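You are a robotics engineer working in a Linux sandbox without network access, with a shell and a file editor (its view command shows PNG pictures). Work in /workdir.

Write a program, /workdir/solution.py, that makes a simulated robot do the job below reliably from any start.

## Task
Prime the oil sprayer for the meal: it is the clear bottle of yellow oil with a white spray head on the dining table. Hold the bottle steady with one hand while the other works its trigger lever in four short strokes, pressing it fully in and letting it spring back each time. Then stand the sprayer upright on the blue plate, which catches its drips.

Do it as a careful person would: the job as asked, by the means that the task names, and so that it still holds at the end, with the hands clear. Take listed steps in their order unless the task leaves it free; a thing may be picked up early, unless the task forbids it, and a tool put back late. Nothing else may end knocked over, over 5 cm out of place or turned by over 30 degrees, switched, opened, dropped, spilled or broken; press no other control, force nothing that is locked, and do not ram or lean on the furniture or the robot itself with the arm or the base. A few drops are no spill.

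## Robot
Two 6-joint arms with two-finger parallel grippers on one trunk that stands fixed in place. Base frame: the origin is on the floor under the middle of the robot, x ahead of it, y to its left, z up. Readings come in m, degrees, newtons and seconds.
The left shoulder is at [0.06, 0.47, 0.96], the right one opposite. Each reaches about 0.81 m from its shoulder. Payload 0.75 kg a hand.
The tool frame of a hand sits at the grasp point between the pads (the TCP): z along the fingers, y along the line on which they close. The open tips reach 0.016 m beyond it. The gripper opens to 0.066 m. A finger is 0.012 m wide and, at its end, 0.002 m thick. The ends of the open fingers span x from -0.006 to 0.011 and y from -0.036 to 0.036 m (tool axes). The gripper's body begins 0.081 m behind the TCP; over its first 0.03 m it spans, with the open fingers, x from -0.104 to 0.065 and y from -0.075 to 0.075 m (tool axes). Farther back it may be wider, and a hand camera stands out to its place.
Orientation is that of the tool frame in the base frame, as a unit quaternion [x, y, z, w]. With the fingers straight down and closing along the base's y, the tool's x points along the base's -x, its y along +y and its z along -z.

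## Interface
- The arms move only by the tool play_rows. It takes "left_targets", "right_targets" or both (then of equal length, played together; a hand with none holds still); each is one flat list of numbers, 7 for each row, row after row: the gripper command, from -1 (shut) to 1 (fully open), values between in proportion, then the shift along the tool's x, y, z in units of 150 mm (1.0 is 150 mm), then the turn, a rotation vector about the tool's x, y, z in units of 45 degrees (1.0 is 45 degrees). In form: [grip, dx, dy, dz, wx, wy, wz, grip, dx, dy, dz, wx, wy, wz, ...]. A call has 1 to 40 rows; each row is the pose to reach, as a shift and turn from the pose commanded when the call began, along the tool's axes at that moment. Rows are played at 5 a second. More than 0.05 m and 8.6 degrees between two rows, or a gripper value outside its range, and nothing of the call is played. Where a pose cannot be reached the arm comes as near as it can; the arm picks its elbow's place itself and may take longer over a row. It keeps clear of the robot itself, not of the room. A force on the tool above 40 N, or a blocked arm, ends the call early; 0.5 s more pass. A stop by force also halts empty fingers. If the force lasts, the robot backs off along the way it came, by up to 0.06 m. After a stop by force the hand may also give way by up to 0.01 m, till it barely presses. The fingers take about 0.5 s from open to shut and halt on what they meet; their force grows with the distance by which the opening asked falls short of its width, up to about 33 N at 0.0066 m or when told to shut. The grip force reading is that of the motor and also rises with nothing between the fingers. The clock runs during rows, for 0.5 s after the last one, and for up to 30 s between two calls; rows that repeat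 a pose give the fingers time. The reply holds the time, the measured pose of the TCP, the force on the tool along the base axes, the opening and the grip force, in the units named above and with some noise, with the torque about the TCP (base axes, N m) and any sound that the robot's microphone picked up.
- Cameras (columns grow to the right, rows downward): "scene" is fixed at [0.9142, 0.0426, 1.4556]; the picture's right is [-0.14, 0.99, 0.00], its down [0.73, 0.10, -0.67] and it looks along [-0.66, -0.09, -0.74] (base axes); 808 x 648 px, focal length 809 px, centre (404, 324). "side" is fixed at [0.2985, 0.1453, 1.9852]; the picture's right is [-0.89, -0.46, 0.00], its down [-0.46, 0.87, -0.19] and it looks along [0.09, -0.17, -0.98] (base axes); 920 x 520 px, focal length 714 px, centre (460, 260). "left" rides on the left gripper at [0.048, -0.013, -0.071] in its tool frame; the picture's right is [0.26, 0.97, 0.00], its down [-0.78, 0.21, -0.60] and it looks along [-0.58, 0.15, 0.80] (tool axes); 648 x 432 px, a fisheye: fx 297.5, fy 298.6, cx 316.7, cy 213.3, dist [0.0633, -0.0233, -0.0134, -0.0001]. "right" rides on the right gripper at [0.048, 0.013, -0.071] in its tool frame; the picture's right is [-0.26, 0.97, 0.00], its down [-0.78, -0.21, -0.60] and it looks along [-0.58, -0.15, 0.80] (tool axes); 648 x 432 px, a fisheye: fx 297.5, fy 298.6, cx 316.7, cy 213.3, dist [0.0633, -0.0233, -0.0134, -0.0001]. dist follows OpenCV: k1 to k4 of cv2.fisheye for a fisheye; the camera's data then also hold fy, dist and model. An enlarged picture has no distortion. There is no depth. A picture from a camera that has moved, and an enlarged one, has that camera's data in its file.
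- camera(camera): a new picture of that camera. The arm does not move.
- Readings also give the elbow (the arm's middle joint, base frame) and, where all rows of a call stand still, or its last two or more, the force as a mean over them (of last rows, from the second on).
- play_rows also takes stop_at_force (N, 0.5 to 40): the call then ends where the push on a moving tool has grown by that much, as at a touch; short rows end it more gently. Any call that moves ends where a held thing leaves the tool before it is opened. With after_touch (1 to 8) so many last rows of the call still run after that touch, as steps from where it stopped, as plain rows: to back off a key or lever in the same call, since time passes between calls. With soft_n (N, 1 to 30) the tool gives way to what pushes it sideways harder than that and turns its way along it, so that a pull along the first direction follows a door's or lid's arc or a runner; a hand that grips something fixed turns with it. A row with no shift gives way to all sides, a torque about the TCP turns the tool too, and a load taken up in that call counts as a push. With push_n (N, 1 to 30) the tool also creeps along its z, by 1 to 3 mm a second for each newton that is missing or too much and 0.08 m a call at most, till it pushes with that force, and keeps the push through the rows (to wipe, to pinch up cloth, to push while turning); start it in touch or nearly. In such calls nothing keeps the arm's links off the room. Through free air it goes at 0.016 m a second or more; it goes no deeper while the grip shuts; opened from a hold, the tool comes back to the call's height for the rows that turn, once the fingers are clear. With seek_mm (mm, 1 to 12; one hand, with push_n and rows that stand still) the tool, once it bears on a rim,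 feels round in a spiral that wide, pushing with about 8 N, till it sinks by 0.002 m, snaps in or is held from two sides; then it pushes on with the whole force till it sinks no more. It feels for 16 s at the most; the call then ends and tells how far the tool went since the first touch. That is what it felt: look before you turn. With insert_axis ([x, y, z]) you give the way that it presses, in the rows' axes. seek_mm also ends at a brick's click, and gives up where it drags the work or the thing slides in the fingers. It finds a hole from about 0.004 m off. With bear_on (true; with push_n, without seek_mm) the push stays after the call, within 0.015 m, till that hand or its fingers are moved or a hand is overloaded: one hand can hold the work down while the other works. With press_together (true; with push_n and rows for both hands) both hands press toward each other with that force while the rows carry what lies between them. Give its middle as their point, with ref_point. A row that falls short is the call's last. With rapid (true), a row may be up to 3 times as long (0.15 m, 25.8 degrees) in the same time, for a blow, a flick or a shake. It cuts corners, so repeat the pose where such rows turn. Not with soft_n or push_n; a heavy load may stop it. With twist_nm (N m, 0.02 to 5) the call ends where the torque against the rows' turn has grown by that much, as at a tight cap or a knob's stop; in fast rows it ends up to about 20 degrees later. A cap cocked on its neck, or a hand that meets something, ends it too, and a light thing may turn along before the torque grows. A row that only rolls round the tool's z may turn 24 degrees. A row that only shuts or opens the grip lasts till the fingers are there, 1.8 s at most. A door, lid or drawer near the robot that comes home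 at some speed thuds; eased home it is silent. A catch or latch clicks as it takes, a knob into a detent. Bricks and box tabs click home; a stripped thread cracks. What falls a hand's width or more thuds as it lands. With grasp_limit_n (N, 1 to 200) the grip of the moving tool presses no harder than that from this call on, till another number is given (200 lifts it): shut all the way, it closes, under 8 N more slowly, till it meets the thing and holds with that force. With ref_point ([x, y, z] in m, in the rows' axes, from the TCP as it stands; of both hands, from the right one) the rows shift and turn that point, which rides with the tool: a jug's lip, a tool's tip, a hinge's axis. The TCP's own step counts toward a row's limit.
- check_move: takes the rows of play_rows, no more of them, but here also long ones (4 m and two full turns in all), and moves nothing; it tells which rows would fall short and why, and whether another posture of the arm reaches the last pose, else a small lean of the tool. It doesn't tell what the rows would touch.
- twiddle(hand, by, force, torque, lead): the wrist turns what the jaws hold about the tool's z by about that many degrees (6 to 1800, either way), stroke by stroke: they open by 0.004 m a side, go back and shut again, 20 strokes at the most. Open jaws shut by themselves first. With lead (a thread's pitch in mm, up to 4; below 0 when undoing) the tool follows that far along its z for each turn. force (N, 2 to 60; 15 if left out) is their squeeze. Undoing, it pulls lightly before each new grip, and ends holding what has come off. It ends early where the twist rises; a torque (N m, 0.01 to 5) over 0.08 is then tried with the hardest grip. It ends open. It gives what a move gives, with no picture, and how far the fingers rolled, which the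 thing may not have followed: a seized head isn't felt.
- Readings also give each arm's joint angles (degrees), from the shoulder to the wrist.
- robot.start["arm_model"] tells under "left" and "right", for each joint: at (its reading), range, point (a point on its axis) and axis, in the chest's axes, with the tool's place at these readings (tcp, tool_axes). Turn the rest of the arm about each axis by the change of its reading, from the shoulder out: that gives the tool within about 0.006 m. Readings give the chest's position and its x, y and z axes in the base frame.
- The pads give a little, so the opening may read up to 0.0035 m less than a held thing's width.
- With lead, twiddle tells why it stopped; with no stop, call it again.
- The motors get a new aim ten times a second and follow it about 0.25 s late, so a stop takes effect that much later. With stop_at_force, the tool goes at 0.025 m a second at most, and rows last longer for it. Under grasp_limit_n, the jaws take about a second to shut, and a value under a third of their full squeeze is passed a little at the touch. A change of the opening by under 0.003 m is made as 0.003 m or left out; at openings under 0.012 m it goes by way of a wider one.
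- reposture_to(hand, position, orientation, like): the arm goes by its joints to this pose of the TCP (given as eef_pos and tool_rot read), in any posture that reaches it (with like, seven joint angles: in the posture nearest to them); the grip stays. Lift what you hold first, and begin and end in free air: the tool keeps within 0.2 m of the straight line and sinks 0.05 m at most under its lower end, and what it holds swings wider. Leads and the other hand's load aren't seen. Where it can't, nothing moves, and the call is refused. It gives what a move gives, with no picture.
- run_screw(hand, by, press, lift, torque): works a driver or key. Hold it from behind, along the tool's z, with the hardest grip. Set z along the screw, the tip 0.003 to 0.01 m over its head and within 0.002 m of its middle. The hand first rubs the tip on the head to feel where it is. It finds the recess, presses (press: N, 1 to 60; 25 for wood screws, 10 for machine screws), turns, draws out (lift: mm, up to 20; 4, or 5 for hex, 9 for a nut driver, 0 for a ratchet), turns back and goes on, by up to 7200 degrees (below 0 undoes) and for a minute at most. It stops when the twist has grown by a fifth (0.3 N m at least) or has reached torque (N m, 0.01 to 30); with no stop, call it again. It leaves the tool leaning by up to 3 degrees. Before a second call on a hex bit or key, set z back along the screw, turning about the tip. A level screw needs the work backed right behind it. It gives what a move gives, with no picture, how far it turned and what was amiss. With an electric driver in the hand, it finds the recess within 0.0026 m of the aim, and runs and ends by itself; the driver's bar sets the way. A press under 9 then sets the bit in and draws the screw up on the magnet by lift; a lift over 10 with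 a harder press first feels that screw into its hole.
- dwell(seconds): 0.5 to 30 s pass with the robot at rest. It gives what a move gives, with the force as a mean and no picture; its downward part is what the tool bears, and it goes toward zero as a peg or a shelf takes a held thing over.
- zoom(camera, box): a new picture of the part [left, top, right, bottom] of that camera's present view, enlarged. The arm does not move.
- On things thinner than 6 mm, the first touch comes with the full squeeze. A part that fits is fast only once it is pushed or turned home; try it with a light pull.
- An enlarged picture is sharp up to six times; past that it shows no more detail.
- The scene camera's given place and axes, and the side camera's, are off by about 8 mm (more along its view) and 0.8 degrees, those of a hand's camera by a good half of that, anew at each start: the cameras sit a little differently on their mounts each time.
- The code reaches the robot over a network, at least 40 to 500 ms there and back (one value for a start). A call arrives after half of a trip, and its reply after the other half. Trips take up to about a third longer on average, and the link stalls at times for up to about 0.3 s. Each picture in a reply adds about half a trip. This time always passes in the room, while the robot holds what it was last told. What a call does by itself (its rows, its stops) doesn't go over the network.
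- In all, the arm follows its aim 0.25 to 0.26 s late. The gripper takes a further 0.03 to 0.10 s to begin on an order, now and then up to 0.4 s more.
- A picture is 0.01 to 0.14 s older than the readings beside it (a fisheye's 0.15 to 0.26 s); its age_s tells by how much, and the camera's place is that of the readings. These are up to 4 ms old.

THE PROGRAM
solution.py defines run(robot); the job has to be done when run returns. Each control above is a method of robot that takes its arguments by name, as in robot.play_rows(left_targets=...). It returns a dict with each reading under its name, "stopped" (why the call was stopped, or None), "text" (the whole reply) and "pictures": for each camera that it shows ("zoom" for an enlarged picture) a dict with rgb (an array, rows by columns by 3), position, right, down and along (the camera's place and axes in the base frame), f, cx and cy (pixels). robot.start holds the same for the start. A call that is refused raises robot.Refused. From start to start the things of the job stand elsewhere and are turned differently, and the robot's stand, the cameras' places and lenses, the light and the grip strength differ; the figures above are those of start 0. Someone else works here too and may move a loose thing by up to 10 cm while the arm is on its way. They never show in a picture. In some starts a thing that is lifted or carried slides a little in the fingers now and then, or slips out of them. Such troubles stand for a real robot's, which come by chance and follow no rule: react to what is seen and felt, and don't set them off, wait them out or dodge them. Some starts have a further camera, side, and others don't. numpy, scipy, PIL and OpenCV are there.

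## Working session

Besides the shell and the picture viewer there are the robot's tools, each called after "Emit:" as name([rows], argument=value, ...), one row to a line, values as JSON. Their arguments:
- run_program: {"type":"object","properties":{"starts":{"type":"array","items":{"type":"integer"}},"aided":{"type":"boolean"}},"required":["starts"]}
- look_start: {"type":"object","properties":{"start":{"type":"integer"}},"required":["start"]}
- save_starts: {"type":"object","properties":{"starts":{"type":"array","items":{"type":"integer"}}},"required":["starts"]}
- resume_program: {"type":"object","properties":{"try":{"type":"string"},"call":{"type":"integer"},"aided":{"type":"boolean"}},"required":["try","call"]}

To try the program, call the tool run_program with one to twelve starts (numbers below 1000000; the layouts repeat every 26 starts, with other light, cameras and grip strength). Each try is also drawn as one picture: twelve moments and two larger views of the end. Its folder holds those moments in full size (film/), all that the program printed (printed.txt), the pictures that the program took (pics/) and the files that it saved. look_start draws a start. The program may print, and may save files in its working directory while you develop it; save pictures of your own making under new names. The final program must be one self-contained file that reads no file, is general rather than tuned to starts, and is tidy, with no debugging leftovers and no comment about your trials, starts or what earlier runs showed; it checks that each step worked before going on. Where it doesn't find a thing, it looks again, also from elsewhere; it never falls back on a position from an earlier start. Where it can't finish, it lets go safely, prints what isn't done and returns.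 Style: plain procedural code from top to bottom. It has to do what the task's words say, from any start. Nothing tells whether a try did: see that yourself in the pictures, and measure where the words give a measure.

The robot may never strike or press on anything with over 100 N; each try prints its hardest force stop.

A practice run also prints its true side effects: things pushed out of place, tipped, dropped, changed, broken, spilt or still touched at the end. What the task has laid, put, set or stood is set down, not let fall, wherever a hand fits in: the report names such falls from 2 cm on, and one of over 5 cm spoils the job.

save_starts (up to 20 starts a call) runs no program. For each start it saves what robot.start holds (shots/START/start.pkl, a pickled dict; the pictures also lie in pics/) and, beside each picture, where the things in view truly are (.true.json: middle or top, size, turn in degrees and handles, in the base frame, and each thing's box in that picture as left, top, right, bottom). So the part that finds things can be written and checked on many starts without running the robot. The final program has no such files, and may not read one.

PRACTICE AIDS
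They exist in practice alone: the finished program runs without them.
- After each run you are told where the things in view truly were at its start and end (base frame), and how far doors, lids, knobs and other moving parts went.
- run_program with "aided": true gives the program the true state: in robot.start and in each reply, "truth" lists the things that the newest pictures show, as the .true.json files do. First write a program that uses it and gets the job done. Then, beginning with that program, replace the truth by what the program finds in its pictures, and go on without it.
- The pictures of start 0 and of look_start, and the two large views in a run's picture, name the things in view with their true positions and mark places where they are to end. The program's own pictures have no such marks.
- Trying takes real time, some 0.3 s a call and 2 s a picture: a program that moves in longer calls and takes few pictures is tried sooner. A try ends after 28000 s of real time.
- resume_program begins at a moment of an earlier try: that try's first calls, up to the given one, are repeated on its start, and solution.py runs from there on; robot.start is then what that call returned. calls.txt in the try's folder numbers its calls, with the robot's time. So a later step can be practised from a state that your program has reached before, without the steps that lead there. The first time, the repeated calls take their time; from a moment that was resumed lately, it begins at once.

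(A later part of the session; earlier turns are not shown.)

```bash
cd /workdir; cat src/10_vision.py
```

```text
# ---------------------------------------------------------------- geometry

def unit(v):
    return v / (np.linalg.norm(v, axis=-1, keepdims=True) + 1e-15)


def turn(axis, degrees):
    return Rotation.from_euler(axis, degrees, degrees=True).as_matrix()


def spin(vector):
    return Rotation.from_rotvec(vector).as_matrix()


def wrap(degrees):
    return (degrees + 180) % 360 - 180


def heading(degrees):
    return np.array([np.cos(np.radians(degrees)), np.sin(np.radians(degrees)), 0.0])


def azimuth(v):
    return np.degrees(np.arctan2(v[1], v[0]))


def grid(*axes):
    return np.stack(np.meshgrid(*axes, indexing="ij"), -1).reshape(-1, len(axes))


def span(half, step):
    count = round(half / step)
    return np.arange(-count, count + 1) * step


def cylinder(radius, low, high, rounding):
    """Points on an upright cylinder with rounded rims."""
    rings = []
    for a in np.radians([0, 22, 45, 68, 90]):
        r, rise = radius - rounding * (1 - np.cos(a)), rounding * (1 - np.sin(a))
        rings += [(r, low + rise), (r, high - rise)]
    return np.array([r * heading(a) + z * UP for r, z in rings for a in range(0, 360, 10)])


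def sprayer_part(name, pressed=0.0):
    """Points on a convex part, in the sprayer's frame: z up from its foot, x along the nozzle."""
    if name == "trigger":
        return PIVOT + ROD @ turn("y", pressed - TRIGGER_SLANT).T
    return PARTS[name]


PARTS = {"oil": cylinder(OIL_RADIUS, *OIL_HEIGHTS, 0.002),
         "collar": cylinder(0.0224, 0.136, 0.171, 0.0),
         "head": cylinder(HEAD_RADIUS, *HEAD_HEIGHTS, 0.005),
         "nozzle": grid([0.020, 0.0366], [-0.0105, 0.0105], [0.225, 0.239])}
CUES = {"oil": "yellow", "collar": "lab", "head": "lab", "nozzle": "lab", "trigger": "lab"}
TABLE_SPOTS = grid(np.arange(0.2, 0.9, 0.006), np.arange(-0.6, 0.55, 0.006), [TABLE])
ROD = cylinder(TRIGGER_RADIUS, -TRIGGER_LENGTH, 0.0, 0.0)[:72]


# ---------------------------------------------------------------- pictures

def colour_gains(rgb):
    """Gains that take out a camera's colour cast, judged by the greys among wood and floor."""
    pixels = rgb[::4, ::4].reshape(-1, 3).astype(float)
    pixels = pixels[(pixels.min(1) > 20) & (pixels.max(1) < 245)]
    warmth = pixels[:, 0] / pixels[:, 2]
    low, high = np.percentile(warmth, [12, 24])
    greys = pixels[(warmth >= low) & (warmth <= high)]
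    return np.clip(np.median(greys[:, 1:2] / greys, axis=0) * [0.97, 1, 1.05], 0.7, 1.4)


def make_view(picture, gains):
    """A picture's camera model together with the colour maps that the fits work on."""
    rgb = cv2.GaussianBlur((picture["rgb"] * gains / 255).astype(np.float32), (0, 0), 0.9)
    red, green, blue = cv2.split(rgb)
    yellow = (np.minimum(red, green) - blue - 0.7 * np.abs(0.9 * red - green)) / (red + 0.04)
    rgb = np.minimum(rgb, 1)
    lab = cv2.cvtColor(rgb, cv2.COLOR_RGB2Lab)
    chroma, hue = cv2.cartToPolar(*cv2.split(lab)[1:], angleInDegrees=True)
    return {"eye": np.array(picture["position"], float),
            "axes": np.array([picture["right"], picture["down"], picture["along"]], float),
            "focal": np.array([picture["f"], picture.get("fy", picture["f"])]),
            "centre": np.array([picture["cx"], picture["cy"]]),
            "dist": picture["dist"] if picture.get("model") == "fisheye" else None,
            "size": np.array(rgb.shape[1::-1]),
            "rgb": rgb,
            "lab": lab,
            "wood": 1.0 * (chroma > 10) * (hue > 40) * (hue < 74),
            "yellow": np.clip((yellow - 0.03) / 0.35, 0, 1),
            "deep yellow": np.clip((yellow - 0.28) / 0.15, 0, 1),
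            "blue": np.clip(((blue - green) / (blue + 0.04) - 0.14) / 0.1, 0, 1),
            "teal": np.clip(((green - red) / (green + 0.08) - 0.14) / 0.06, 0, 1) * (blue < 1.35 * green),
            "screens": []}


def project(view, points):
    local = (points - view["eye"]) @ view["axes"].T
    if view["dist"] is None:
        flat = local[..., :2] / np.maximum(local[..., 2:], 1e-3)
    else:
        radius = np.linalg.norm(local[..., :2], axis=-1, keepdims=True) + 1e-12
        angle = np.minimum(np.arctan2(radius, local[..., 2:]), 1.3)
        bent = angle * np.polyval([*view["dist"][::-1], 1], angle ** 2)
        flat = local[..., :2] / radius * bent
    return view["centre"] + view["focal"] * flat


def read(image, pixels):
    """Bilinear samples of an image at an array of pixels."""
    at = [pixels[..., 1], pixels[..., 0]]
    if image.ndim == 2:
        return map_coordinates(image, at, order=1, mode="nearest")
    return np.stack([read(image[..., c], pixels) for c in range(3)], -1)


def in_sight(view, points, border=3):
    """Which points lie inside the picture and not behind the hand's own fingers."""
    pixels = project(view, points)
    seen = ((pixels > border) & (pixels < view["size"] - 1 - border)).all(-1)
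    if view["dist"] is not None:
        seen &= np.linalg.norm(pixels - view["centre"], axis=-1) < 305
    rays = unit(points - view["eye"])
    for normals in view["screens"]:
        seen &= (rays @ normals.T > 0.012).any(-1)
    return seen


def edge_profiles(view, points, outward, reach, cue):
    """Edge strength (0 to 1) at each whole pixel along the outward normals of outline points."""
    pixels = project(view, points)
    normals = unit(project(view, points + 1e-4 * outward) - pixels)
    line = pixels[:, None] + np.arange(-reach - 1, reach + 2)[:, None] * normals[:, None]
    sideways = normals[:, None, ::-1] * [1.5, -1.5]
    values = sum(read(view[cue], line + k * sideways) for k in (-1, 0, 1)) / 3
    drop = values[:, :-2] - values[:, 2:]
    if cue == "yellow":
        strength = np.maximum(drop, 0) / 0.15 * np.clip(2 - 2 * values[:, 2:], 0, 1)
    else:
        strength = np.linalg.norm(drop, axis=-1) / 4.0
    return pixels, normals, strength ** 2 / (1 + strength ** 2), strength


def match_scores(view, points, outward, cue, moved, blur):
    """Summed edge strength for several displaced copies (first axis of moved) of an outline."""
    pixels = project(view, points)
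    normals = unit(project(view, points + 1e-4 * outward) - pixels)
    offsets = np.round(((project(view, moved) - pixels) * normals).sum(-1)).astype(int)
    reach = min(np.abs(offsets).max(), 200) + 3
    edges = gaussian_filter1d(edge_profiles(view, points, outward, reach, cue)[2], blur, axis=1)
    found = edges[np.arange(len(points)), np.clip(offsets + reach, 0, 2 * reach)]
    return (found * in_sight(view, moved)).sum(-1)


def snap(view, outlines, place, values, mean, spread, widths):
    """Adjust values so that the placed outlines lie on the picture's edges.

    outlines(values) lists (name, cue, points, outward) and place(name, points, values) carries
    them into the view's frame; mean and spread hold the values where the picture says little.
    """
    values, spread = np.array(values, float), np.array(spread, float)
    for width in widths:
        targets = []
        for name, cue, points, outward in outlines(values):
            here = place(name, points, values)
            reach = int(2 * width) + 2
            pixels, normals, edges, raw = edge_profiles(
                view, here, place(name, points + outward, values) - here, reach, cue)
            near = np.exp(-0.5 * (np.arange(-reach, reach + 1) / width) ** 2)
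            peaks = np.zeros_like(edges)
            peaks[:, 1:-1] = (raw[:, 1:-1] >= raw[:, 2:]) & (raw[:, 1:-1] > raw[:, :-2])
            best = np.clip((peaks * edges * near).argmax(1), 1, 2 * reach - 1)
            rows = np.arange(len(best))
            before, top, after = raw[rows, best - 1], raw[rows, best], raw[rows, best + 1]
            fine = np.clip((after - before) / np.maximum(2 * (2 * top - before - after), 1e-6), -.5, .5)
            targets.append((name, points, pixels + (best - reach + fine)[:, None] * normals, normals,
                            (peaks * edges)[rows, best] * in_sight(view, here)))
        if not targets:
            return values, {}

        def misses(v):
            return [((project(view, place(name, points, v)) - goal) * normals).sum(-1)
                    for name, points, goal, normals, _ in targets]

        strength = np.concatenate([target[4] for target in targets])
        miss = np.concatenate(misses(values))
        slope = np.stack([(np.concatenate(misses(values + 1e-3 * step)) - miss) * 1e3
                          for step in np.diag(spread)], 1)
        change = np.zeros(len(values))
        for softness in (width, width / 2, width / 3):
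            weight = strength / (1 + ((miss + slope @ change) / softness) ** 2) / 4
            change = np.linalg.solve(slope.T @ (slope * weight[:, None]) + np.eye(len(values)),
                                     (mean - values) / spread - slope.T @ (weight * miss))
        values = values + change * spread
    return values, {target[0]: float(np.mean(target[4] * (np.abs(miss) < 1.5)))
                    for target, miss in zip(targets, misses(values))}


# ---------------------------------------------------------------- the hand cameras

def finger_edges(opening, eye):
    """For each finger, the three edges that outline it to the hand camera, with outward normals."""
    fingers = []
    for side in (-1, 1):
        corners = (FINGER + [0, opening / 2, 0]) * [1, side, 1]
        edges = []
        for a, b in ((corners[0], corners[1]), (corners[1], corners[2]), (corners[3], corners[4])):
            normal = unit(np.cross(a - eye, b - eye))
            edges.append((a, b, normal * np.sign(normal @ (eye - corners.mean(0)))))
        fingers.append(edges)
    return fingers


def calibrate_mount(view, tcp, tool, opening):
    """Where a hand camera truly sits in its tool frame, from the outline of the open fingers."""
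    eye, axes = (view["eye"] - tcp) @ tool, view["axes"] @ tool
    view = dict(view, eye=eye, axes=axes)
    edges = sum(finger_edges(opening, eye), [])
    along = [np.linspace(0.1, 0.9, 4 + int(300 * np.linalg.norm(b - a))) for a, b, _ in edges]
    points = np.array([a + t * (b - a) for (a, b, _), ts in zip(edges, along) for t in ts])
    outward = np.array([normal for (_, _, normal), ts in zip(edges, along) for _ in ts])
    shifts = grid(*[span(0.012, 0.0012)] * 3)
    scores = match_scores(view, points, outward, "lab", points + shifts[:, None], 1.5)
    values, quality = snap(view, lambda v: [("fingers", "lab", points, outward)],
                           lambda _, p, v: eye + (p - eye) @ spin(v[3:]).T + v[:3],
                           [*shifts[scores.argmax()], 0, 0, 0], np.zeros(6),
                           [0.004] * 3 + [0.006] * 3, [4, 3, 2, 2])
    twist = spin(values[3:])
    return {"eye": eye - values[:3] @ twist, "axes": axes @ twist, "quality": quality["fingers"]}


def mounted(view, mount, tcp, tool, opening):
    """A hand camera's view, placed by its calibrated mount in the frame of that arm's readings."""
    screens = [np.array([tool @ normal for _, _, normal in edges])
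               for edges in finger_edges(opening, mount["eye"])]
    return dict(view, eye=tcp + tool @ mount["eye"], axes=mount["axes"] @ tool.T, screens=screens)


# ---------------------------------------------------------------- finding the sprayer

def outline(cloud, eye, count):
    """Evenly spaced points on the outline of a convex cloud seen from eye, with outward normals."""
    rays = cloud - eye
    forward = unit(rays.mean(0))
    across = np.linalg.svd(forward[None])[2][1:]
    flat = rays @ across.T / (rays @ forward)[:, None]
    hull = cv2.convexHull(flat.astype(np.float32) * 1000, returnPoints=False).ravel()
    hull = np.append(hull, hull[0])
    arc = np.append(0, np.cumsum(np.linalg.norm(np.diff(flat[hull], axis=0), axis=1)))
    at = (np.arange(count) + 0.5) / count * arc[-1]
    points = np.stack([np.interp(at, arc, cloud[hull, k]) for k in range(3)], 1)
    normals = unit(np.cross(np.diff(cloud[hull], axis=0)[np.searchsorted(arc, at) - 1], points - eye))
    return points, normals * np.sign(normals @ -forward)[:, None]


def part_outline(name, eye, pressed=0.0):
    """The outline of a part that the head leaves visible, all in the sprayer's frame."""
    count = {"oil": 90, "collar": 70, "head": 70, "nozzle": 20, "trigger": 44}[name]
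    points, outward = outline(sprayer_part(name, pressed), eye, count)
    if name in ("collar", "head"):
        return points, outward
    path = points[:, None] + unit(eye - points)[:, None] * np.arange(0, 0.2, 0.004)[:, None]
    covered = (np.hypot(path[..., 0], path[..., 1]) < HEAD_RADIUS + 0.001) \
        & (path[..., 2] > 0.135) & (path[..., 2] < 0.239)
    free = ~covered.any(1)
    return points[free], outward[free]


def placed_outline(view, pose, name):
    points, outward = part_outline(name, (view["eye"] - pose["foot"]) @ pose["axes"], pose["pressed"])
    return pose["foot"] + points @ pose["axes"].T, outward @ pose["axes"].T


def upright(foot, nozzle=0.0):
    return {"foot": np.array(foot, float), "axes": turn("z", nozzle), "pressed": 0.0}


def refine_sprayer(view, pose, names, spread, widths):
    """Snap the named parts to the picture. spread: position (m), lean, nozzle, trigger (degrees)."""
    middle = 0.09 * UP

    def posed(v):
        axes = pose["axes"] @ spin([v[3], v[4], 0]) @ turn("z", v[5])
        return dict(pose, foot=pose["foot"] + (pose["axes"] - axes) @ middle + v[:3], axes=axes,
                    pressed=pose["pressed"] + v[6])

    def outlines(v):
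        now = posed(v)
        found = []
        for name in names:
            points, outward = part_outline(name, (view["eye"] - now["foot"]) @ now["axes"], now["pressed"])
            seen = in_sight(view, now["foot"] + points @ now["axes"].T)
            points, outward = points[seen], outward[seen]
            if name == "trigger":
                back = turn("y", now["pressed"])
                points, outward = PIVOT + (points - PIVOT) @ back, outward @ back
            if len(points) > 3:
                found.append((name, CUES[name], points, outward))
        return found

    def place(name, points, v):
        now = posed(v)
        if name == "trigger":
            points = PIVOT + (points - PIVOT) @ turn("y", now["pressed"]).T
        return now["foot"] + points @ now["axes"].T

    position, lean, nozzle, trigger = spread
    values, quality = snap(view, outlines, place, np.zeros(7), np.zeros(7),
                           [position] * 3 + [np.radians(lean)] * 2 + [nozzle, trigger], widths)
    return dict(posed(values), quality=quality)


def silhouettes(view, feet, axes, radius, low, high):
    """For many poses of a cylinder at once: pixels on its outline, their outward normals and which are in sight."""
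    height = ((view["eye"] - feet) * axes).sum(1, keepdims=True)
    radial = view["eye"] - feet - height * axes
    graze = np.arccos(np.minimum(radius / np.linalg.norm(radial, axis=1, keepdims=True), 1))
    part, level = np.linspace(0, 1, 7)[:-1], np.zeros(6)
    angles = np.hstack([graze + level, graze + part * (2 * np.pi * (height > high) - 2 * graze),
                        level - graze, part * (2 * graze - 2 * np.pi * (height < low)) - graze])[..., None]
    heights = low + (high - low) * np.hstack([part, level + 1, 1 - part, level])[:, None]
    toward = unit(radial)[:, None]
    corners = feet[:, None] + heights * axes[:, None] \
        + radius * (np.cos(angles) * toward + np.sin(angles) * np.cross(axes[:, None], toward))
    pixels = project(view, corners)
    sides = np.roll(pixels, -1, 1) - pixels
    return pixels + sides / 2, unit(sides[..., ::-1] * [-1, 1]), in_sight(view, (corners + np.roll(corners, -1, 1)) / 2)


def oriented_edges(view):
    """Maps of edge strength, one for each of eight directions across the edge. Clutter scores near zero."""
    if "edges" not in view:
        dx, dy = (cv2.Sobel(view["lab"], cv2.CV_32F, *order) / 16 for order in ((1, 0), (0, 1)))
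        power = np.array([((dx * np.cos(a) + dy * np.sin(a)) ** 2).sum(-1) for a in np.arange(8) * np.pi / 8], np.float32)
        power = power / (1 + power) * (power / (power.max(0) + 1e-6)) ** 4
        view["edges"] = power - 0.7 * power.mean(0)
    return view["edges"]


def pose_scores(view, feet, axes, blur):
    """How well many poses agree with a picture, seen with a blur: yellow in the oil's outline, edges along the head's."""
    def at(pixels):
        return tuple(np.clip(np.round(pixels).astype(int), 0, view["size"] - 1).T[::-1].swapaxes(1, 2))

    def mean(values, seen):
        return (values * seen).sum(1) / (seen.sum(1) + 4)

    yellow = cv2.GaussianBlur(view["yellow"], (0, 0), blur / 2)
    pixels, normals, seen = silhouettes(view, feet, axes, OIL_RADIUS, *OIL_HEIGHTS)
    inside, outside = (yellow[at(pixels + side * (1 + blur) * normals)] for side in (-1, 1))
    edges = np.tanh(np.array([cv2.GaussianBlur(edge, (0, 0), blur) for edge in oriented_edges(view)]) * blur)

    def edge_score(pixels, normals, seen):
        direction = np.round(np.arctan2(normals[..., 1], normals[..., 0]) * 8 / np.pi).astype(int) % 8
        return mean(edges[(direction, *at(pixels))], seen)

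    return mean(1.3 * inside - outside, seen) + 0.6 * edge_score(pixels, normals, seen) \
        + edge_score(*silhouettes(view, feet, axes, HEAD_RADIUS, *HEAD_HEIGHTS))


def merit(pose):
    return sum(pose["quality"].values())


def fit_sprayer(view, pose, reach, lean):
    """The bottle's axis in one picture, from a pose that may be off by reach (one for each of its axes, or for all) and lean.

    A swarm of poses is thinned out and resampled ever more finely; its best members are snapped to the edges.
    """
    random = np.random.default_rng(0)
    middle = pose["foot"] + GRASP_HEIGHT * pose["axes"][:, 2]
    ranges = np.append(np.broadcast_to(reach, 3), np.radians([lean, lean]))
    pixel = np.linalg.norm(middle - view["eye"]) / view["focal"][0]
    swarm = random.uniform(-1, 1, (5000, 5))
    for spread in (0.16, 0.11, 0.07, 0.045, 0.03, 0.02):
        leans = spin((swarm * ranges)[:, 3:] @ pose["axes"].T[:2])
        axes = leans @ pose["axes"][:, 2]
        feet = middle + (swarm * ranges)[:, :3] @ pose["axes"].T - GRASP_HEIGHT * axes
        blur = np.clip(0.8 * spread * np.max(reach) / pixel, 1.5, 12)
        order = np.argsort(0.02 * (swarm ** 2).sum(1) - pose_scores(view, feet, axes, blur))
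        swarm = np.repeat(swarm[order[:120]], 12, 0) + random.normal(0, spread, (1440, 5)) * [1, 1, 1, 1.5, 1.5]
    starts = [pose] + [dict(pose, foot=feet[k], axes=leans[k] @ pose["axes"]) for k in order[[0, 15]]]
    fits = [refine_sprayer(view, start, ["oil", "head"], (0.01, min(lean / 2, 4), 1, 1), [4, 3, 2, 2]) for start in starts]
    for fit in fits:
        fit["quality"]["match"] = pose_scores(view, fit["foot"][None], fit["axes"].T[2:], 2.0)[0]
    return max(fits, key=lambda fit: merit(fit) + 0.1 * (fit is fits[0]))


def nozzle_scores(view, pose):
    """How well the picture supports each of NOZZLE_ANGLES as the nozzle's azimuth."""
    face = pose["foot"] + np.linspace(0.18, 0.23, 8)[:, None] * pose["axes"][:, 2]
    white = np.median(read(view["lab"], project(view, face)), axis=0)
    blur = max(1.0, 0.001 * view["focal"][0] / np.linalg.norm(face[0] - view["eye"]))
    reach = int(3 * blur)
    near = np.exp(-0.5 * (np.arange(-reach, reach + 1) / (1.5 * blur)) ** 2)
    scores = np.zeros(len(NOZZLE_ANGLES))
    for k, angle in enumerate(NOZZLE_ANGLES):
        turned = dict(pose, axes=pose["axes"] @ turn("z", angle - azimuth(pose["axes"][:, 0])))
        for name in ("nozzle", "trigger"):
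            points, outward = placed_outline(view, turned, name)
            seen = in_sight(view, points)
            points, outward = points[seen], outward[seen]
            if len(points):
                edges = (edge_profiles(view, points, outward, reach, "lab")[2] * near).max(1)
                colour = read(view["lab"], project(view, points - 0.003 * outward)) - white
                alike = np.exp(-0.5 * ((colour / [25, 8, 10]) ** 2).sum(1))
                scores[k] += (edges * alike - 0.3).sum()
    return scores


def convincing(pose):
    """Whether a fit is good enough to stand for the sprayer without any earlier sighting."""
    return merit(pose) > FAR_MERIT and pose["quality"].get("oil", 0) > 0.35


def share(view, image, spots, sideways, heights, nearer=0.0):
    """For each spot on the table, the mean of an image over a panel that stands there facing the camera."""
    across = unit(np.cross(UP, spots - view["eye"]))
    panel = grid(sideways, heights)
    points = (spots + nearer * np.cross(UP, across))[:, None] + panel[:, :1] * across[:, None] + panel[:, 1:] * UP
    seen = in_sight(view, points)
    return (read(image, project(view, points)) * seen).sum(1) / np.maximum(seen.sum(1), len(panel) / 2)


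def search_sprayer(view, level, lean):
    """The best fit among the spots on a level that look like yellow oil under a white head, or None."""
    oil, lab = view["deep yellow"], view["lab"]
    tint = np.hypot(lab[..., 1], lab[..., 2]) / (lab[..., 0] + 1)
    white = np.clip((lab[..., 0] - 35) / 25, 0, 1) * np.clip((0.42 - tint) / 0.15, 0, 1)
    spots = TABLE_SPOTS + (level - TABLE) * UP
    spots = spots[share(view, oil, spots, [0], [0.02, 0.07]) > 0.3]
    body = share(view, oil, spots, [-0.02, 0, 0.02], [0.01, 0.04, 0.07, 0.09])
    beside = share(view, oil, spots, [-0.035, 0.035], [0.02, 0.05, 0.08]) \
        + 0.5 * share(view, oil, spots, [-0.015, 0.015], [0.135, 0.15])
    head = share(view, white, spots, [-0.015, 0, 0.015], [0.18, 0.205, 0.23])
    scores = (body - 0.8 * beside) * (0.3 + 0.7 * head)
    fits = []
    while len(fits) < 4 and scores.max(initial=0) > 0.3:
        spot = spots[scores.argmax()]
        fits.append(fit_sprayer(view, upright(spot), 0.025, lean))
        scores[np.linalg.norm(spots - spot, axis=1) < 0.05] = 0
    fits = [fit for fit in fits if convincing(fit) and abs(fit["foot"][2] - level) < 0.06]
    return max(fits, key=merit, default=None)


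# ---------------------------------------------------------------- finding the plate, the obstacles and bare table

def search_plate(view):
    """The middle of the blue plate, at the table's height, and a score from 0 to 1."""
    def ring(spots, radii):
        points = spots[:, None] + [r * heading(a) + PLATE_RIM * UP for r in radii for a in range(0, 360, 15)]
        seen = in_sight(view, points)
        return (read(view["blue"], project(view, points)) * seen).sum(1) \
            / np.maximum(seen.sum(1), 0.6 * seen.shape[1])

    spots = TABLE_SPOTS[::7]
    middle = spots[(ring(spots, [0.04, 0.08]) - ring(spots, [0.125])).argmax()]
    spots = middle + grid(span(0.036, 0.002), span(0.036, 0.002), [0])
    scores = ring(spots, PLATE_RADIUS - np.array([0.004, 0.018, 0.028])) \
        - ring(spots, PLATE_RADIUS + np.array([0.004, 0.01, 0.02]))
    return spots[scores.argmax()], scores.max()


def search_obstacles(view, foot):
    """Spots where a mug, a jug or the like, as wide as OBSTACLE_RADIUS, seems to stand."""
    spots = TABLE_SPOTS[np.linalg.norm((TABLE_SPOTS - foot)[:, :2], axis=1) > 0.095][::2]
    glaze = np.maximum(view["deep yellow"], view["teal"])
    return spots[share(view, glaze, spots, [-0.022, 0, 0.022], [0.02, 0.045, 0.07], 0.033) > 0.8]


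def search_room(views, foot, plate):
    """Spots near the plate that have nothing but it, the sprayer and the table's reddish wood all round them.

    The table's legs are of that wood too, so no spot lies much nearer to the robot than those two things.
    """
    spots = plate + grid(span(0.25, 0.025), span(0.25, 0.025), [0])
    spots = spots[(np.linalg.norm(spots - plate, axis=1) < 0.26) & (spots[:, 0] > min(foot[0], plate[0]) - 0.03)]
    points = spots[:, None] + [r * heading(a) for r in (0.04, 0.08) for a in range(0, 360, 15)]
    bare = np.any([(read(view["wood"], project(view, points)) > 0.5) & in_sight(view, points) for view in views], axis=0)
    bare |= (np.linalg.norm(points - foot, axis=2) < 0.05) | (np.linalg.norm(points - plate, axis=2) < PLATE_RADIUS + 0.02)
    return spots[bare.mean(1) > 0.96]
```

```bash
cd /workdir; cat src/20_motion.py src/30_plan.py
```

```text
# ---------------------------------------------------------------- the arms

def aim(direction, pitch):
    """Tool axes for fingers that point along an azimuth, pitch degrees below level, camera underneath."""
    return turn("z", direction) @ turn("y", 90 + pitch)


def forward(hand, joints):
    """Tool pose for the angles of base, shoulder, elbow and the three wrist joints."""
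    base, shoulder, elbow, twist, bend, roll = joints
    upper = turn("z", base) @ turn("y", shoulder)
    fore = upper @ turn("y", elbow)
    tool = fore @ turn("ZYZ", [twist, bend, roll])
    return SHOULDER[hand] + upper @ UPPER_ARM + FOREARM * fore[:, 2] + HAND * tool[:, 2], tool


def inverse(hand, tcp, tool):
    """Joint angles for a tool pose, with the elbow up and the wrist bent upward, as work at the table needs."""
    wrist = tcp - HAND * tool[:, 2] - SHOULDER[hand]
    stretch, upper = np.linalg.norm(wrist), np.linalg.norm(UPPER_ARM)
    slope = np.degrees(np.arccos(wrist[2] / stretch))

    def corner(near, far):
        return np.degrees(np.arccos(np.clip((near ** 2 + stretch ** 2 - far ** 2) / (2 * near * stretch), -1, 1)))

    shoulder = slope - corner(upper, FOREARM) - np.degrees(np.arcsin(UPPER_ARM[0] / upper))
    fore = slope + corner(FOREARM, upper)
    rest = (turn("z", azimuth(wrist)) @ turn("y", fore)).T @ tool
    return np.array([azimuth(wrist), shoulder, fore - shoulder, azimuth(-rest[:, 2]),
                     -np.degrees(np.arccos(np.clip(rest[2, 2], -1, 1))), azimuth(rest[2] * [1, -1, 0])])


def raised(hand, pose):
    """Joint angles that have the wrist as at a pose, but high above everything on the table."""
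    return np.append(inverse(hand, pose[0] + CLEARANCE * UP, pose[1])[:3], inverse(hand, *pose)[3:])


def burden(hand, pose):
    """A measure of the weight on the shoulder. Not far above HARDEST_LIFT, it can hold the bottle but not raise it."""
    tcp, wrist = (np.linalg.norm((pose[0] - back * pose[1][:, 2] - SHOULDER[hand])[:2]) for back in (0, HAND))
    return (turn("y", inverse(hand, *pose)[1]) @ UPPER_ARM)[0] + wrist + 2 * tcp


def call(job, name, **arguments):
    reply = getattr(job.robot, name)(**arguments)
    if "left_eef_pos" in reply:
        job.readings = reply
    return reply


def pose_of(job, hand):
    return (np.array(job.readings[hand + "_eef_pos"]),
            Rotation.from_quat(job.readings[hand + "_tool_rot"]).as_matrix())


def joints_of(job, hand):
    return inverse(hand, *pose_of(job, hand))


def rotation_vector(matrix):
    return Rotation.from_matrix(matrix).as_rotvec()


def pose_error(job, hand, goal):
    """The shift and the turn (rotation vector) that would take a hand to a goal pose."""
    tcp, tool = pose_of(job, hand)
    return np.array([goal[0] - tcp, rotation_vector(goal[1] @ tool.T)])


def push_lead(hand, joints, force, offset=(0, 0, 0)):
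    """How far each joint must be led, in degrees, for the tool to exert a force at an offset along its axes."""
    places = [tcp + tool @ offset for tcp, tool in
              (forward(hand, joints + np.degrees(step)) for step in 1e-4 * np.eye(7, 6))]
    return GIVE * ((places[:6] - places[6]) @ force) / 1e-4


def sag(job, hand, joints):
    """The lead with which an arm stays at these joint angles under its own weight and its load."""
    return SAG + job.trim[hand] + push_lead(hand, joints, WEIGHT * UP * (hand == job.holder))


def travel(job, hand, joints, halvings=2):
    """Swing an arm through free air to the given joint angles, in shorter legs if one is refused."""
    lead = SAG + np.clip(SLACK_GAIN * (joints - joints_of(job, hand)), -SLACK, SLACK)
    tcp, tool = forward(hand, joints + lead)
    try:
        reply = call(job, "reposture_to", hand=hand, position=tcp.tolist(),
                     orientation=Rotation.from_matrix(tool).as_quat().tolist(),
                     like=np.insert(joints * MIRROR[hand], 2, 0).tolist())
    except job.robot.Refused as refusal:
        if not halvings:
            raise Trouble(f"the {hand} arm finds no way: {refusal}") from refusal
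        halfway = (np.delete(job.readings[hand + "_joint angles"], 2) * MIRROR[hand] + joints) / 2
        for leg in (halfway, joints):
            travel(job, hand, leg, halvings - 1)
        return
    job.lead[hand], job.trim[hand] = lead, np.zeros(6)
    if reply["stopped"]:
        raise Trouble(f"the {hand} arm was stopped on its way: {reply['stopped']}")


def descend(job, hand, pose):
    """Take a hand from up high to a pose near the table, coming down from straight above."""
    travel(job, hand, raised(hand, pose))
    job.low[hand] = True
    travel(job, hand, inverse(hand, *pose))


def play(job, aims, **options):
    """Take arms through lists of joint aims, the first of which is the one that they have now."""
    targets = {}
    for hand, (start, *rest) in aims.items():
        origin, axes = forward(hand, start)
        poses = (forward(hand, joints) for joints in rest)
        steps = [np.append((tcp - origin) @ axes, rotation_vector(axes.T @ tool)) for tcp, tool in poses]
        targets[hand + "_targets"] = np.insert(steps / ROW_UNITS, 0, job.grip[hand], 1).ravel().tolist()
    stopped = call(job, "play_rows", **targets, **options)["stopped"]
    for hand in aims:
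        joints = joints_of(job, hand)
        balance = sag(job, hand, joints)
        job.lead[hand] = balance + np.clip(aims[hand][-1] - joints - balance, -SLACK, SLACK) * (not stopped)
    return stopped


def drive(job, hand, goal, speed, **options):
    """Play one straight move and return why it was stopped, if it was.

    Friction leaves every joint some slack: each is led by that much the way it has to go, and let go at the end.
    """
    (tcp, tool), (shift, twist) = pose_of(job, hand), pose_error(job, hand, goal)
    rows = int(np.clip(np.ceil(5 * (np.linalg.norm(shift) + 0.3 * np.linalg.norm(twist)) / speed), 2, 36))
    joints = joints_of(job, hand)
    aims = [joints + job.lead[hand]]
    slack = job.lead[hand] - sag(job, hand, joints)
    for phase in np.linspace(0, 1, rows + 1)[1:]:
        part = phase - 0.1 * np.sin(2 * np.pi * phase)
        before, joints = joints, inverse(hand, tcp + part * shift, spin(part * twist) @ tool)
        slack = np.clip(slack + SLACK_GAIN * (joints - before), -SLACK, SLACK)
        aims.append(joints + sag(job, hand, joints) + slack)
    return play(job, {hand: aims + [aims[-1]] * 3 + [aims[-1] - slack]}, **options)


def overburdened(job, hand):
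    return hand == job.holder and burden(hand, pose_of(job, hand)) > HARDEST_LIFT


def spare_shoulder(job, hand, goal):
    """The goal, put a little farther out if that saves an overburdened shoulder from having to rise."""
    base, shoulder = joints_of(job, hand)[:2]
    for farther in np.arange(0, 0.021, 0.002) * overburdened(job, hand):
        eased = goal[0] + farther * heading(base), goal[1]
        if inverse(hand, *eased)[1] > shoulder:
            return eased
    return goal


def move(job, hand, goal, speed, tolerance):
    """Move in a straight line and correct until the readings show the hand at its goal.

    What shoulder and elbow fall short by is put down to gravity and kept as a trim for the moves that follow.
    """
    for _ in range(5):
        goal = spare_shoulder(job, hand, goal)
        if np.linalg.norm(pose_error(job, hand, goal) * [[1], [0.1]], axis=1).max() < tolerance:
            return
        stopped = drive(job, hand, goal, speed)
        if stopped:
            raise Trouble(f"a move of the {hand} hand was stopped: {stopped}")
        shortfall = (inverse(hand, *goal) - joints_of(job, hand)) * (SAG != 0)
        job.trim[hand] = np.clip(job.trim[hand] + 0.6 * shortfall, -1.5, 1.5)
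    if np.linalg.norm(pose_error(job, hand, goal)[0]) > tolerance + 0.006:
        raise Trouble(f"the {hand} hand does not get to its goal")


def set_grip(job, hand, grip):
    job.grip[hand] = grip
    call(job, "play_rows", **{hand + "_targets": [grip, 0, 0, 0, 0, 0, 0] * 4})


# ---------------------------------------------------------------- planning

def hold_pose(foot, direction, standoff=0.0):
    """The tool pose for a grasp round the glass from the side, or for a place short of it."""
    return foot + GRASP_HEIGHT * UP - standoff * heading(direction), aim(direction, GRASP_PITCH)


def backed_off(pose, rise):
    """The pose from which a hand takes its first look, before it goes in to a working pose."""
    direction = azimuth(pose[1][:, 2])
    return pose[0] + rise * UP - LOOK_DISTANCE * heading(direction), aim(direction, LOOK_PITCH)


def trigger_tip(sprayer):
    return sprayer["foot"] + sprayer["axes"] @ PRESS_POINT


def press_pose(sprayer, skew, standoff=0.0):
    """The tool pose that has the side of the fingers ready before the trigger, or a place short of it.

    skew is the angle from the holding hand's direction to the nozzle. Whatever it is, the two hands face
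    each other, so that the push goes straight onto a holding finger and does not tip the bottle between the pads.
    """
    side = np.sign(skew)
    axes = sprayer["axes"] @ turn("z", 90 * side - skew)
    return (trigger_tip(sprayer) + axes @ [READY_GAP, side * (PRESS_OVERLAP - standoff), 0],
            axes @ turn("y", PRESS_ROLL) @ aim(side * (90 + FINGER_WEDGE), PRESS_PITCH))


def strain(hand, pose):
    """A cost that grows as an arm nears its limits and is infinite beyond them."""
    stretch = np.linalg.norm(pose[0] - HAND * pose[1][:, 2] - SHOULDER[hand])
    _, shoulder, _, twist, bend, _ = inverse(hand, *pose)
    excess = np.array([(stretch - 0.51) / 0.07, (0.3 - stretch) / 0.1, (shoulder - 50) / 13,
                       (abs(twist) - 115) / 35, (-bend - 70) / 30])
    return np.inf if excess.max() > 1 else (np.maximum(excess, 0) ** 2).sum()


def hold_cost(scene, hand, foot, direction, standoff=0.0, easy=EASY_LIFT):
    """The cost of holding the bottle at a spot, with room for the hand to come and go by standoff."""
    trail = foot - np.arange(0.04, 0.13 + standoff, 0.02)[:, None] * heading(direction)
    room = np.linalg.norm((scene.obstacles[:, None] - trail)[..., :2], axis=2).min(initial=1) - OBSTACLE_RADIUS
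    if room < 0.03 or trail[-1, 0] < PLATFORM_FRONT + 0.02:
        return np.inf
    pose = hold_pose(foot, direction)
    return max(strain(hand, pose), strain(hand, backed_off(pose, 0.02)) if standoff else 0) \
        + 2 * (max(0.08 - room, 0) / 0.04) ** 2 + (max(burden(hand, pose) - easy, 0) / 0.05) ** 2


def grasp_costs(scene, hand, foot, easy=EASY_LIFT):
    return np.array([hold_cost(scene, hand, foot, direction, 0.1, easy) for direction in DIRECTIONS])


def way_clear(scene, hand, start, end):
    """Whether the held bottle can go straight from one (foot, direction) to another."""
    return all(np.isfinite(hold_cost(scene, hand, start[0] + part * (end[0] - start[0]),
                                     start[1] + part * (end[1] - start[1])))
               for part in np.linspace(0.15, 0.85, 6))


def leverage(foot, direction):
    """The longer of the lever arms that a push in a direction has about the arms' base joints."""
    return max(abs(np.cross(foot - shoulder, heading(direction))[2]) for shoulder in SHOULDER.values())


def spare_spots(scene):
    """Where the bottle can stand beside the plate: on bare table, or on the way to where it was found."""
    way = (scene.home - scene.plate) * [1, 1, 0]
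    spots = [*scene.room, *(scene.plate + away * unit(way) for away in np.arange(0.015, np.linalg.norm(way) + 0.02, 0.03))]
    return [spot for spot in spots if np.linalg.norm(spot - scene.plate) > PLATE_RADIUS + 0.055]


def choose_station(scene, hand, skew):
    """The cheapest (cost, foot, direction) at which one hand holds the bottle for the other to press.

    skew is the angle from the holding hand's direction to the nozzle.
    """
    stations = []
    for foot in (scene.plate, scene.plate + 0.02 * heading(azimuth(SHOULDER[hand] - scene.plate)), *spare_spots(scene)):
        for direction in -SIDE[hand] * np.arange(50, 131, 2.5):
            pressing = press_pose(upright(foot + HOVER * UP, direction + skew), skew)
            cost = hold_cost(scene, hand, foot, direction, easy=HARDEST_LIFT) + 5 * np.linalg.norm(foot - scene.plate) \
                + (max(leverage(foot, direction + 90) - 0.44, 0) / 0.04) ** 2 \
                + max(strain(OTHER[hand], pose) for pose in (pressing, backed_off(pressing, -0.03)))
            stations.append((cost, foot, direction))
    return min(stations, key=lambda station: station[0])


def choose_placing(scene, hand, direction):
    """The cheapest (cost, foot, direction) with which a hand that points in a direction stands the bottle on the plate."""
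    costs = grasp_costs(scene, hand, scene.plate, EASY_LOWERING) + np.abs(DIRECTIONS - direction) / 100
    return costs.min(), scene.plate, DIRECTIONS[costs.argmin()]


def plan_grasp(scene, primed, tried):
    """The next grasp: the one that finishes the job or, failing that, one that stands the bottle handier.

    To be primed, the bottle has to be held with its trigger to one side of the hand.
    What remains to be done is costed for each spot (first axis) and each way the nozzle may point (second axis).
    A grasp costs more each time that it has been tried at this spot.
    """
    nozzles, nozzle = np.arange(0, 360, 5), round(scene.nozzle / 5) % 72
    skews = (nozzles[:, None] - DIRECTIONS) // 5 % 72
    spots = [scene.foot, *spare_spots(scene)]
    costs = {hand: np.array([grasp_costs(scene, hand, spot) for spot in spots]) for hand in SIDE}
    for hand, direction, foot in tried:
        costs[hand][0] += 0.7 * (np.abs(DIRECTIONS - direction) < 12) * (np.linalg.norm(foot - scene.foot) < 0.04)
    remaining = np.full((len(spots), len(nozzles)), np.inf)
    options = []
    for hand in SIDE:
        placing = choose_placing(scene, hand, -90 * SIDE[hand])
        for skew in (90, -90):
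            cost, foot, direction = (0, *placing[1:]) if primed else choose_station(scene, hand, skew)
            askew = wrap(nozzles[skews] - skew) * (not primed)
            total = cost + placing[0] + costs[hand][:, None] + np.where(np.abs(askew) > 7, np.inf, (askew / 8) ** 2)
            remaining = np.minimum(remaining, total.min(2))
            options += [(value, hand, grasp, foot, direction, True) for grasp, value in zip(DIRECTIONS, total[0, nozzle])]
    for _ in range(3):
        onward = REGRASP_COST + maximum_filter1d(remaining, 3, mode="wrap")
        leaving = {hand: costs[hand][:, None] + onward[:, (nozzles[:, None] + DIRECTIONS) // 5 % 72] for hand in SIDE}
        for hand in SIDE:
            remaining = np.minimum(remaining, (costs[hand][:, None] + leaving[hand].min((0, 2))[skews]).min(2))
    for hand in SIDE:
        for spot, ending in zip(spots, leaving[hand]):
            total = costs[hand][0][:, None] + ending[skews[nozzle]] + np.abs(DIRECTIONS - DIRECTIONS[:, None]) / 200 \
                + np.linalg.norm(spot - scene.foot)
            options += [(total[i, k], hand, DIRECTIONS[i], spot, DIRECTIONS[k], False) for i, k in np.argwhere(total < np.inf)]
    for cost, hand, grasp, foot, direction, final in sorted(options, key=lambda option: option[0]):
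        if cost < np.inf and way_clear(scene, hand, (scene.foot, grasp), (foot, direction)):
            return SimpleNamespace(hand=hand, grasp=grasp, foot=foot, direction=direction, final=final, cost=cost)
    raise Trouble("no hand can take the sprayer where it stands")
```

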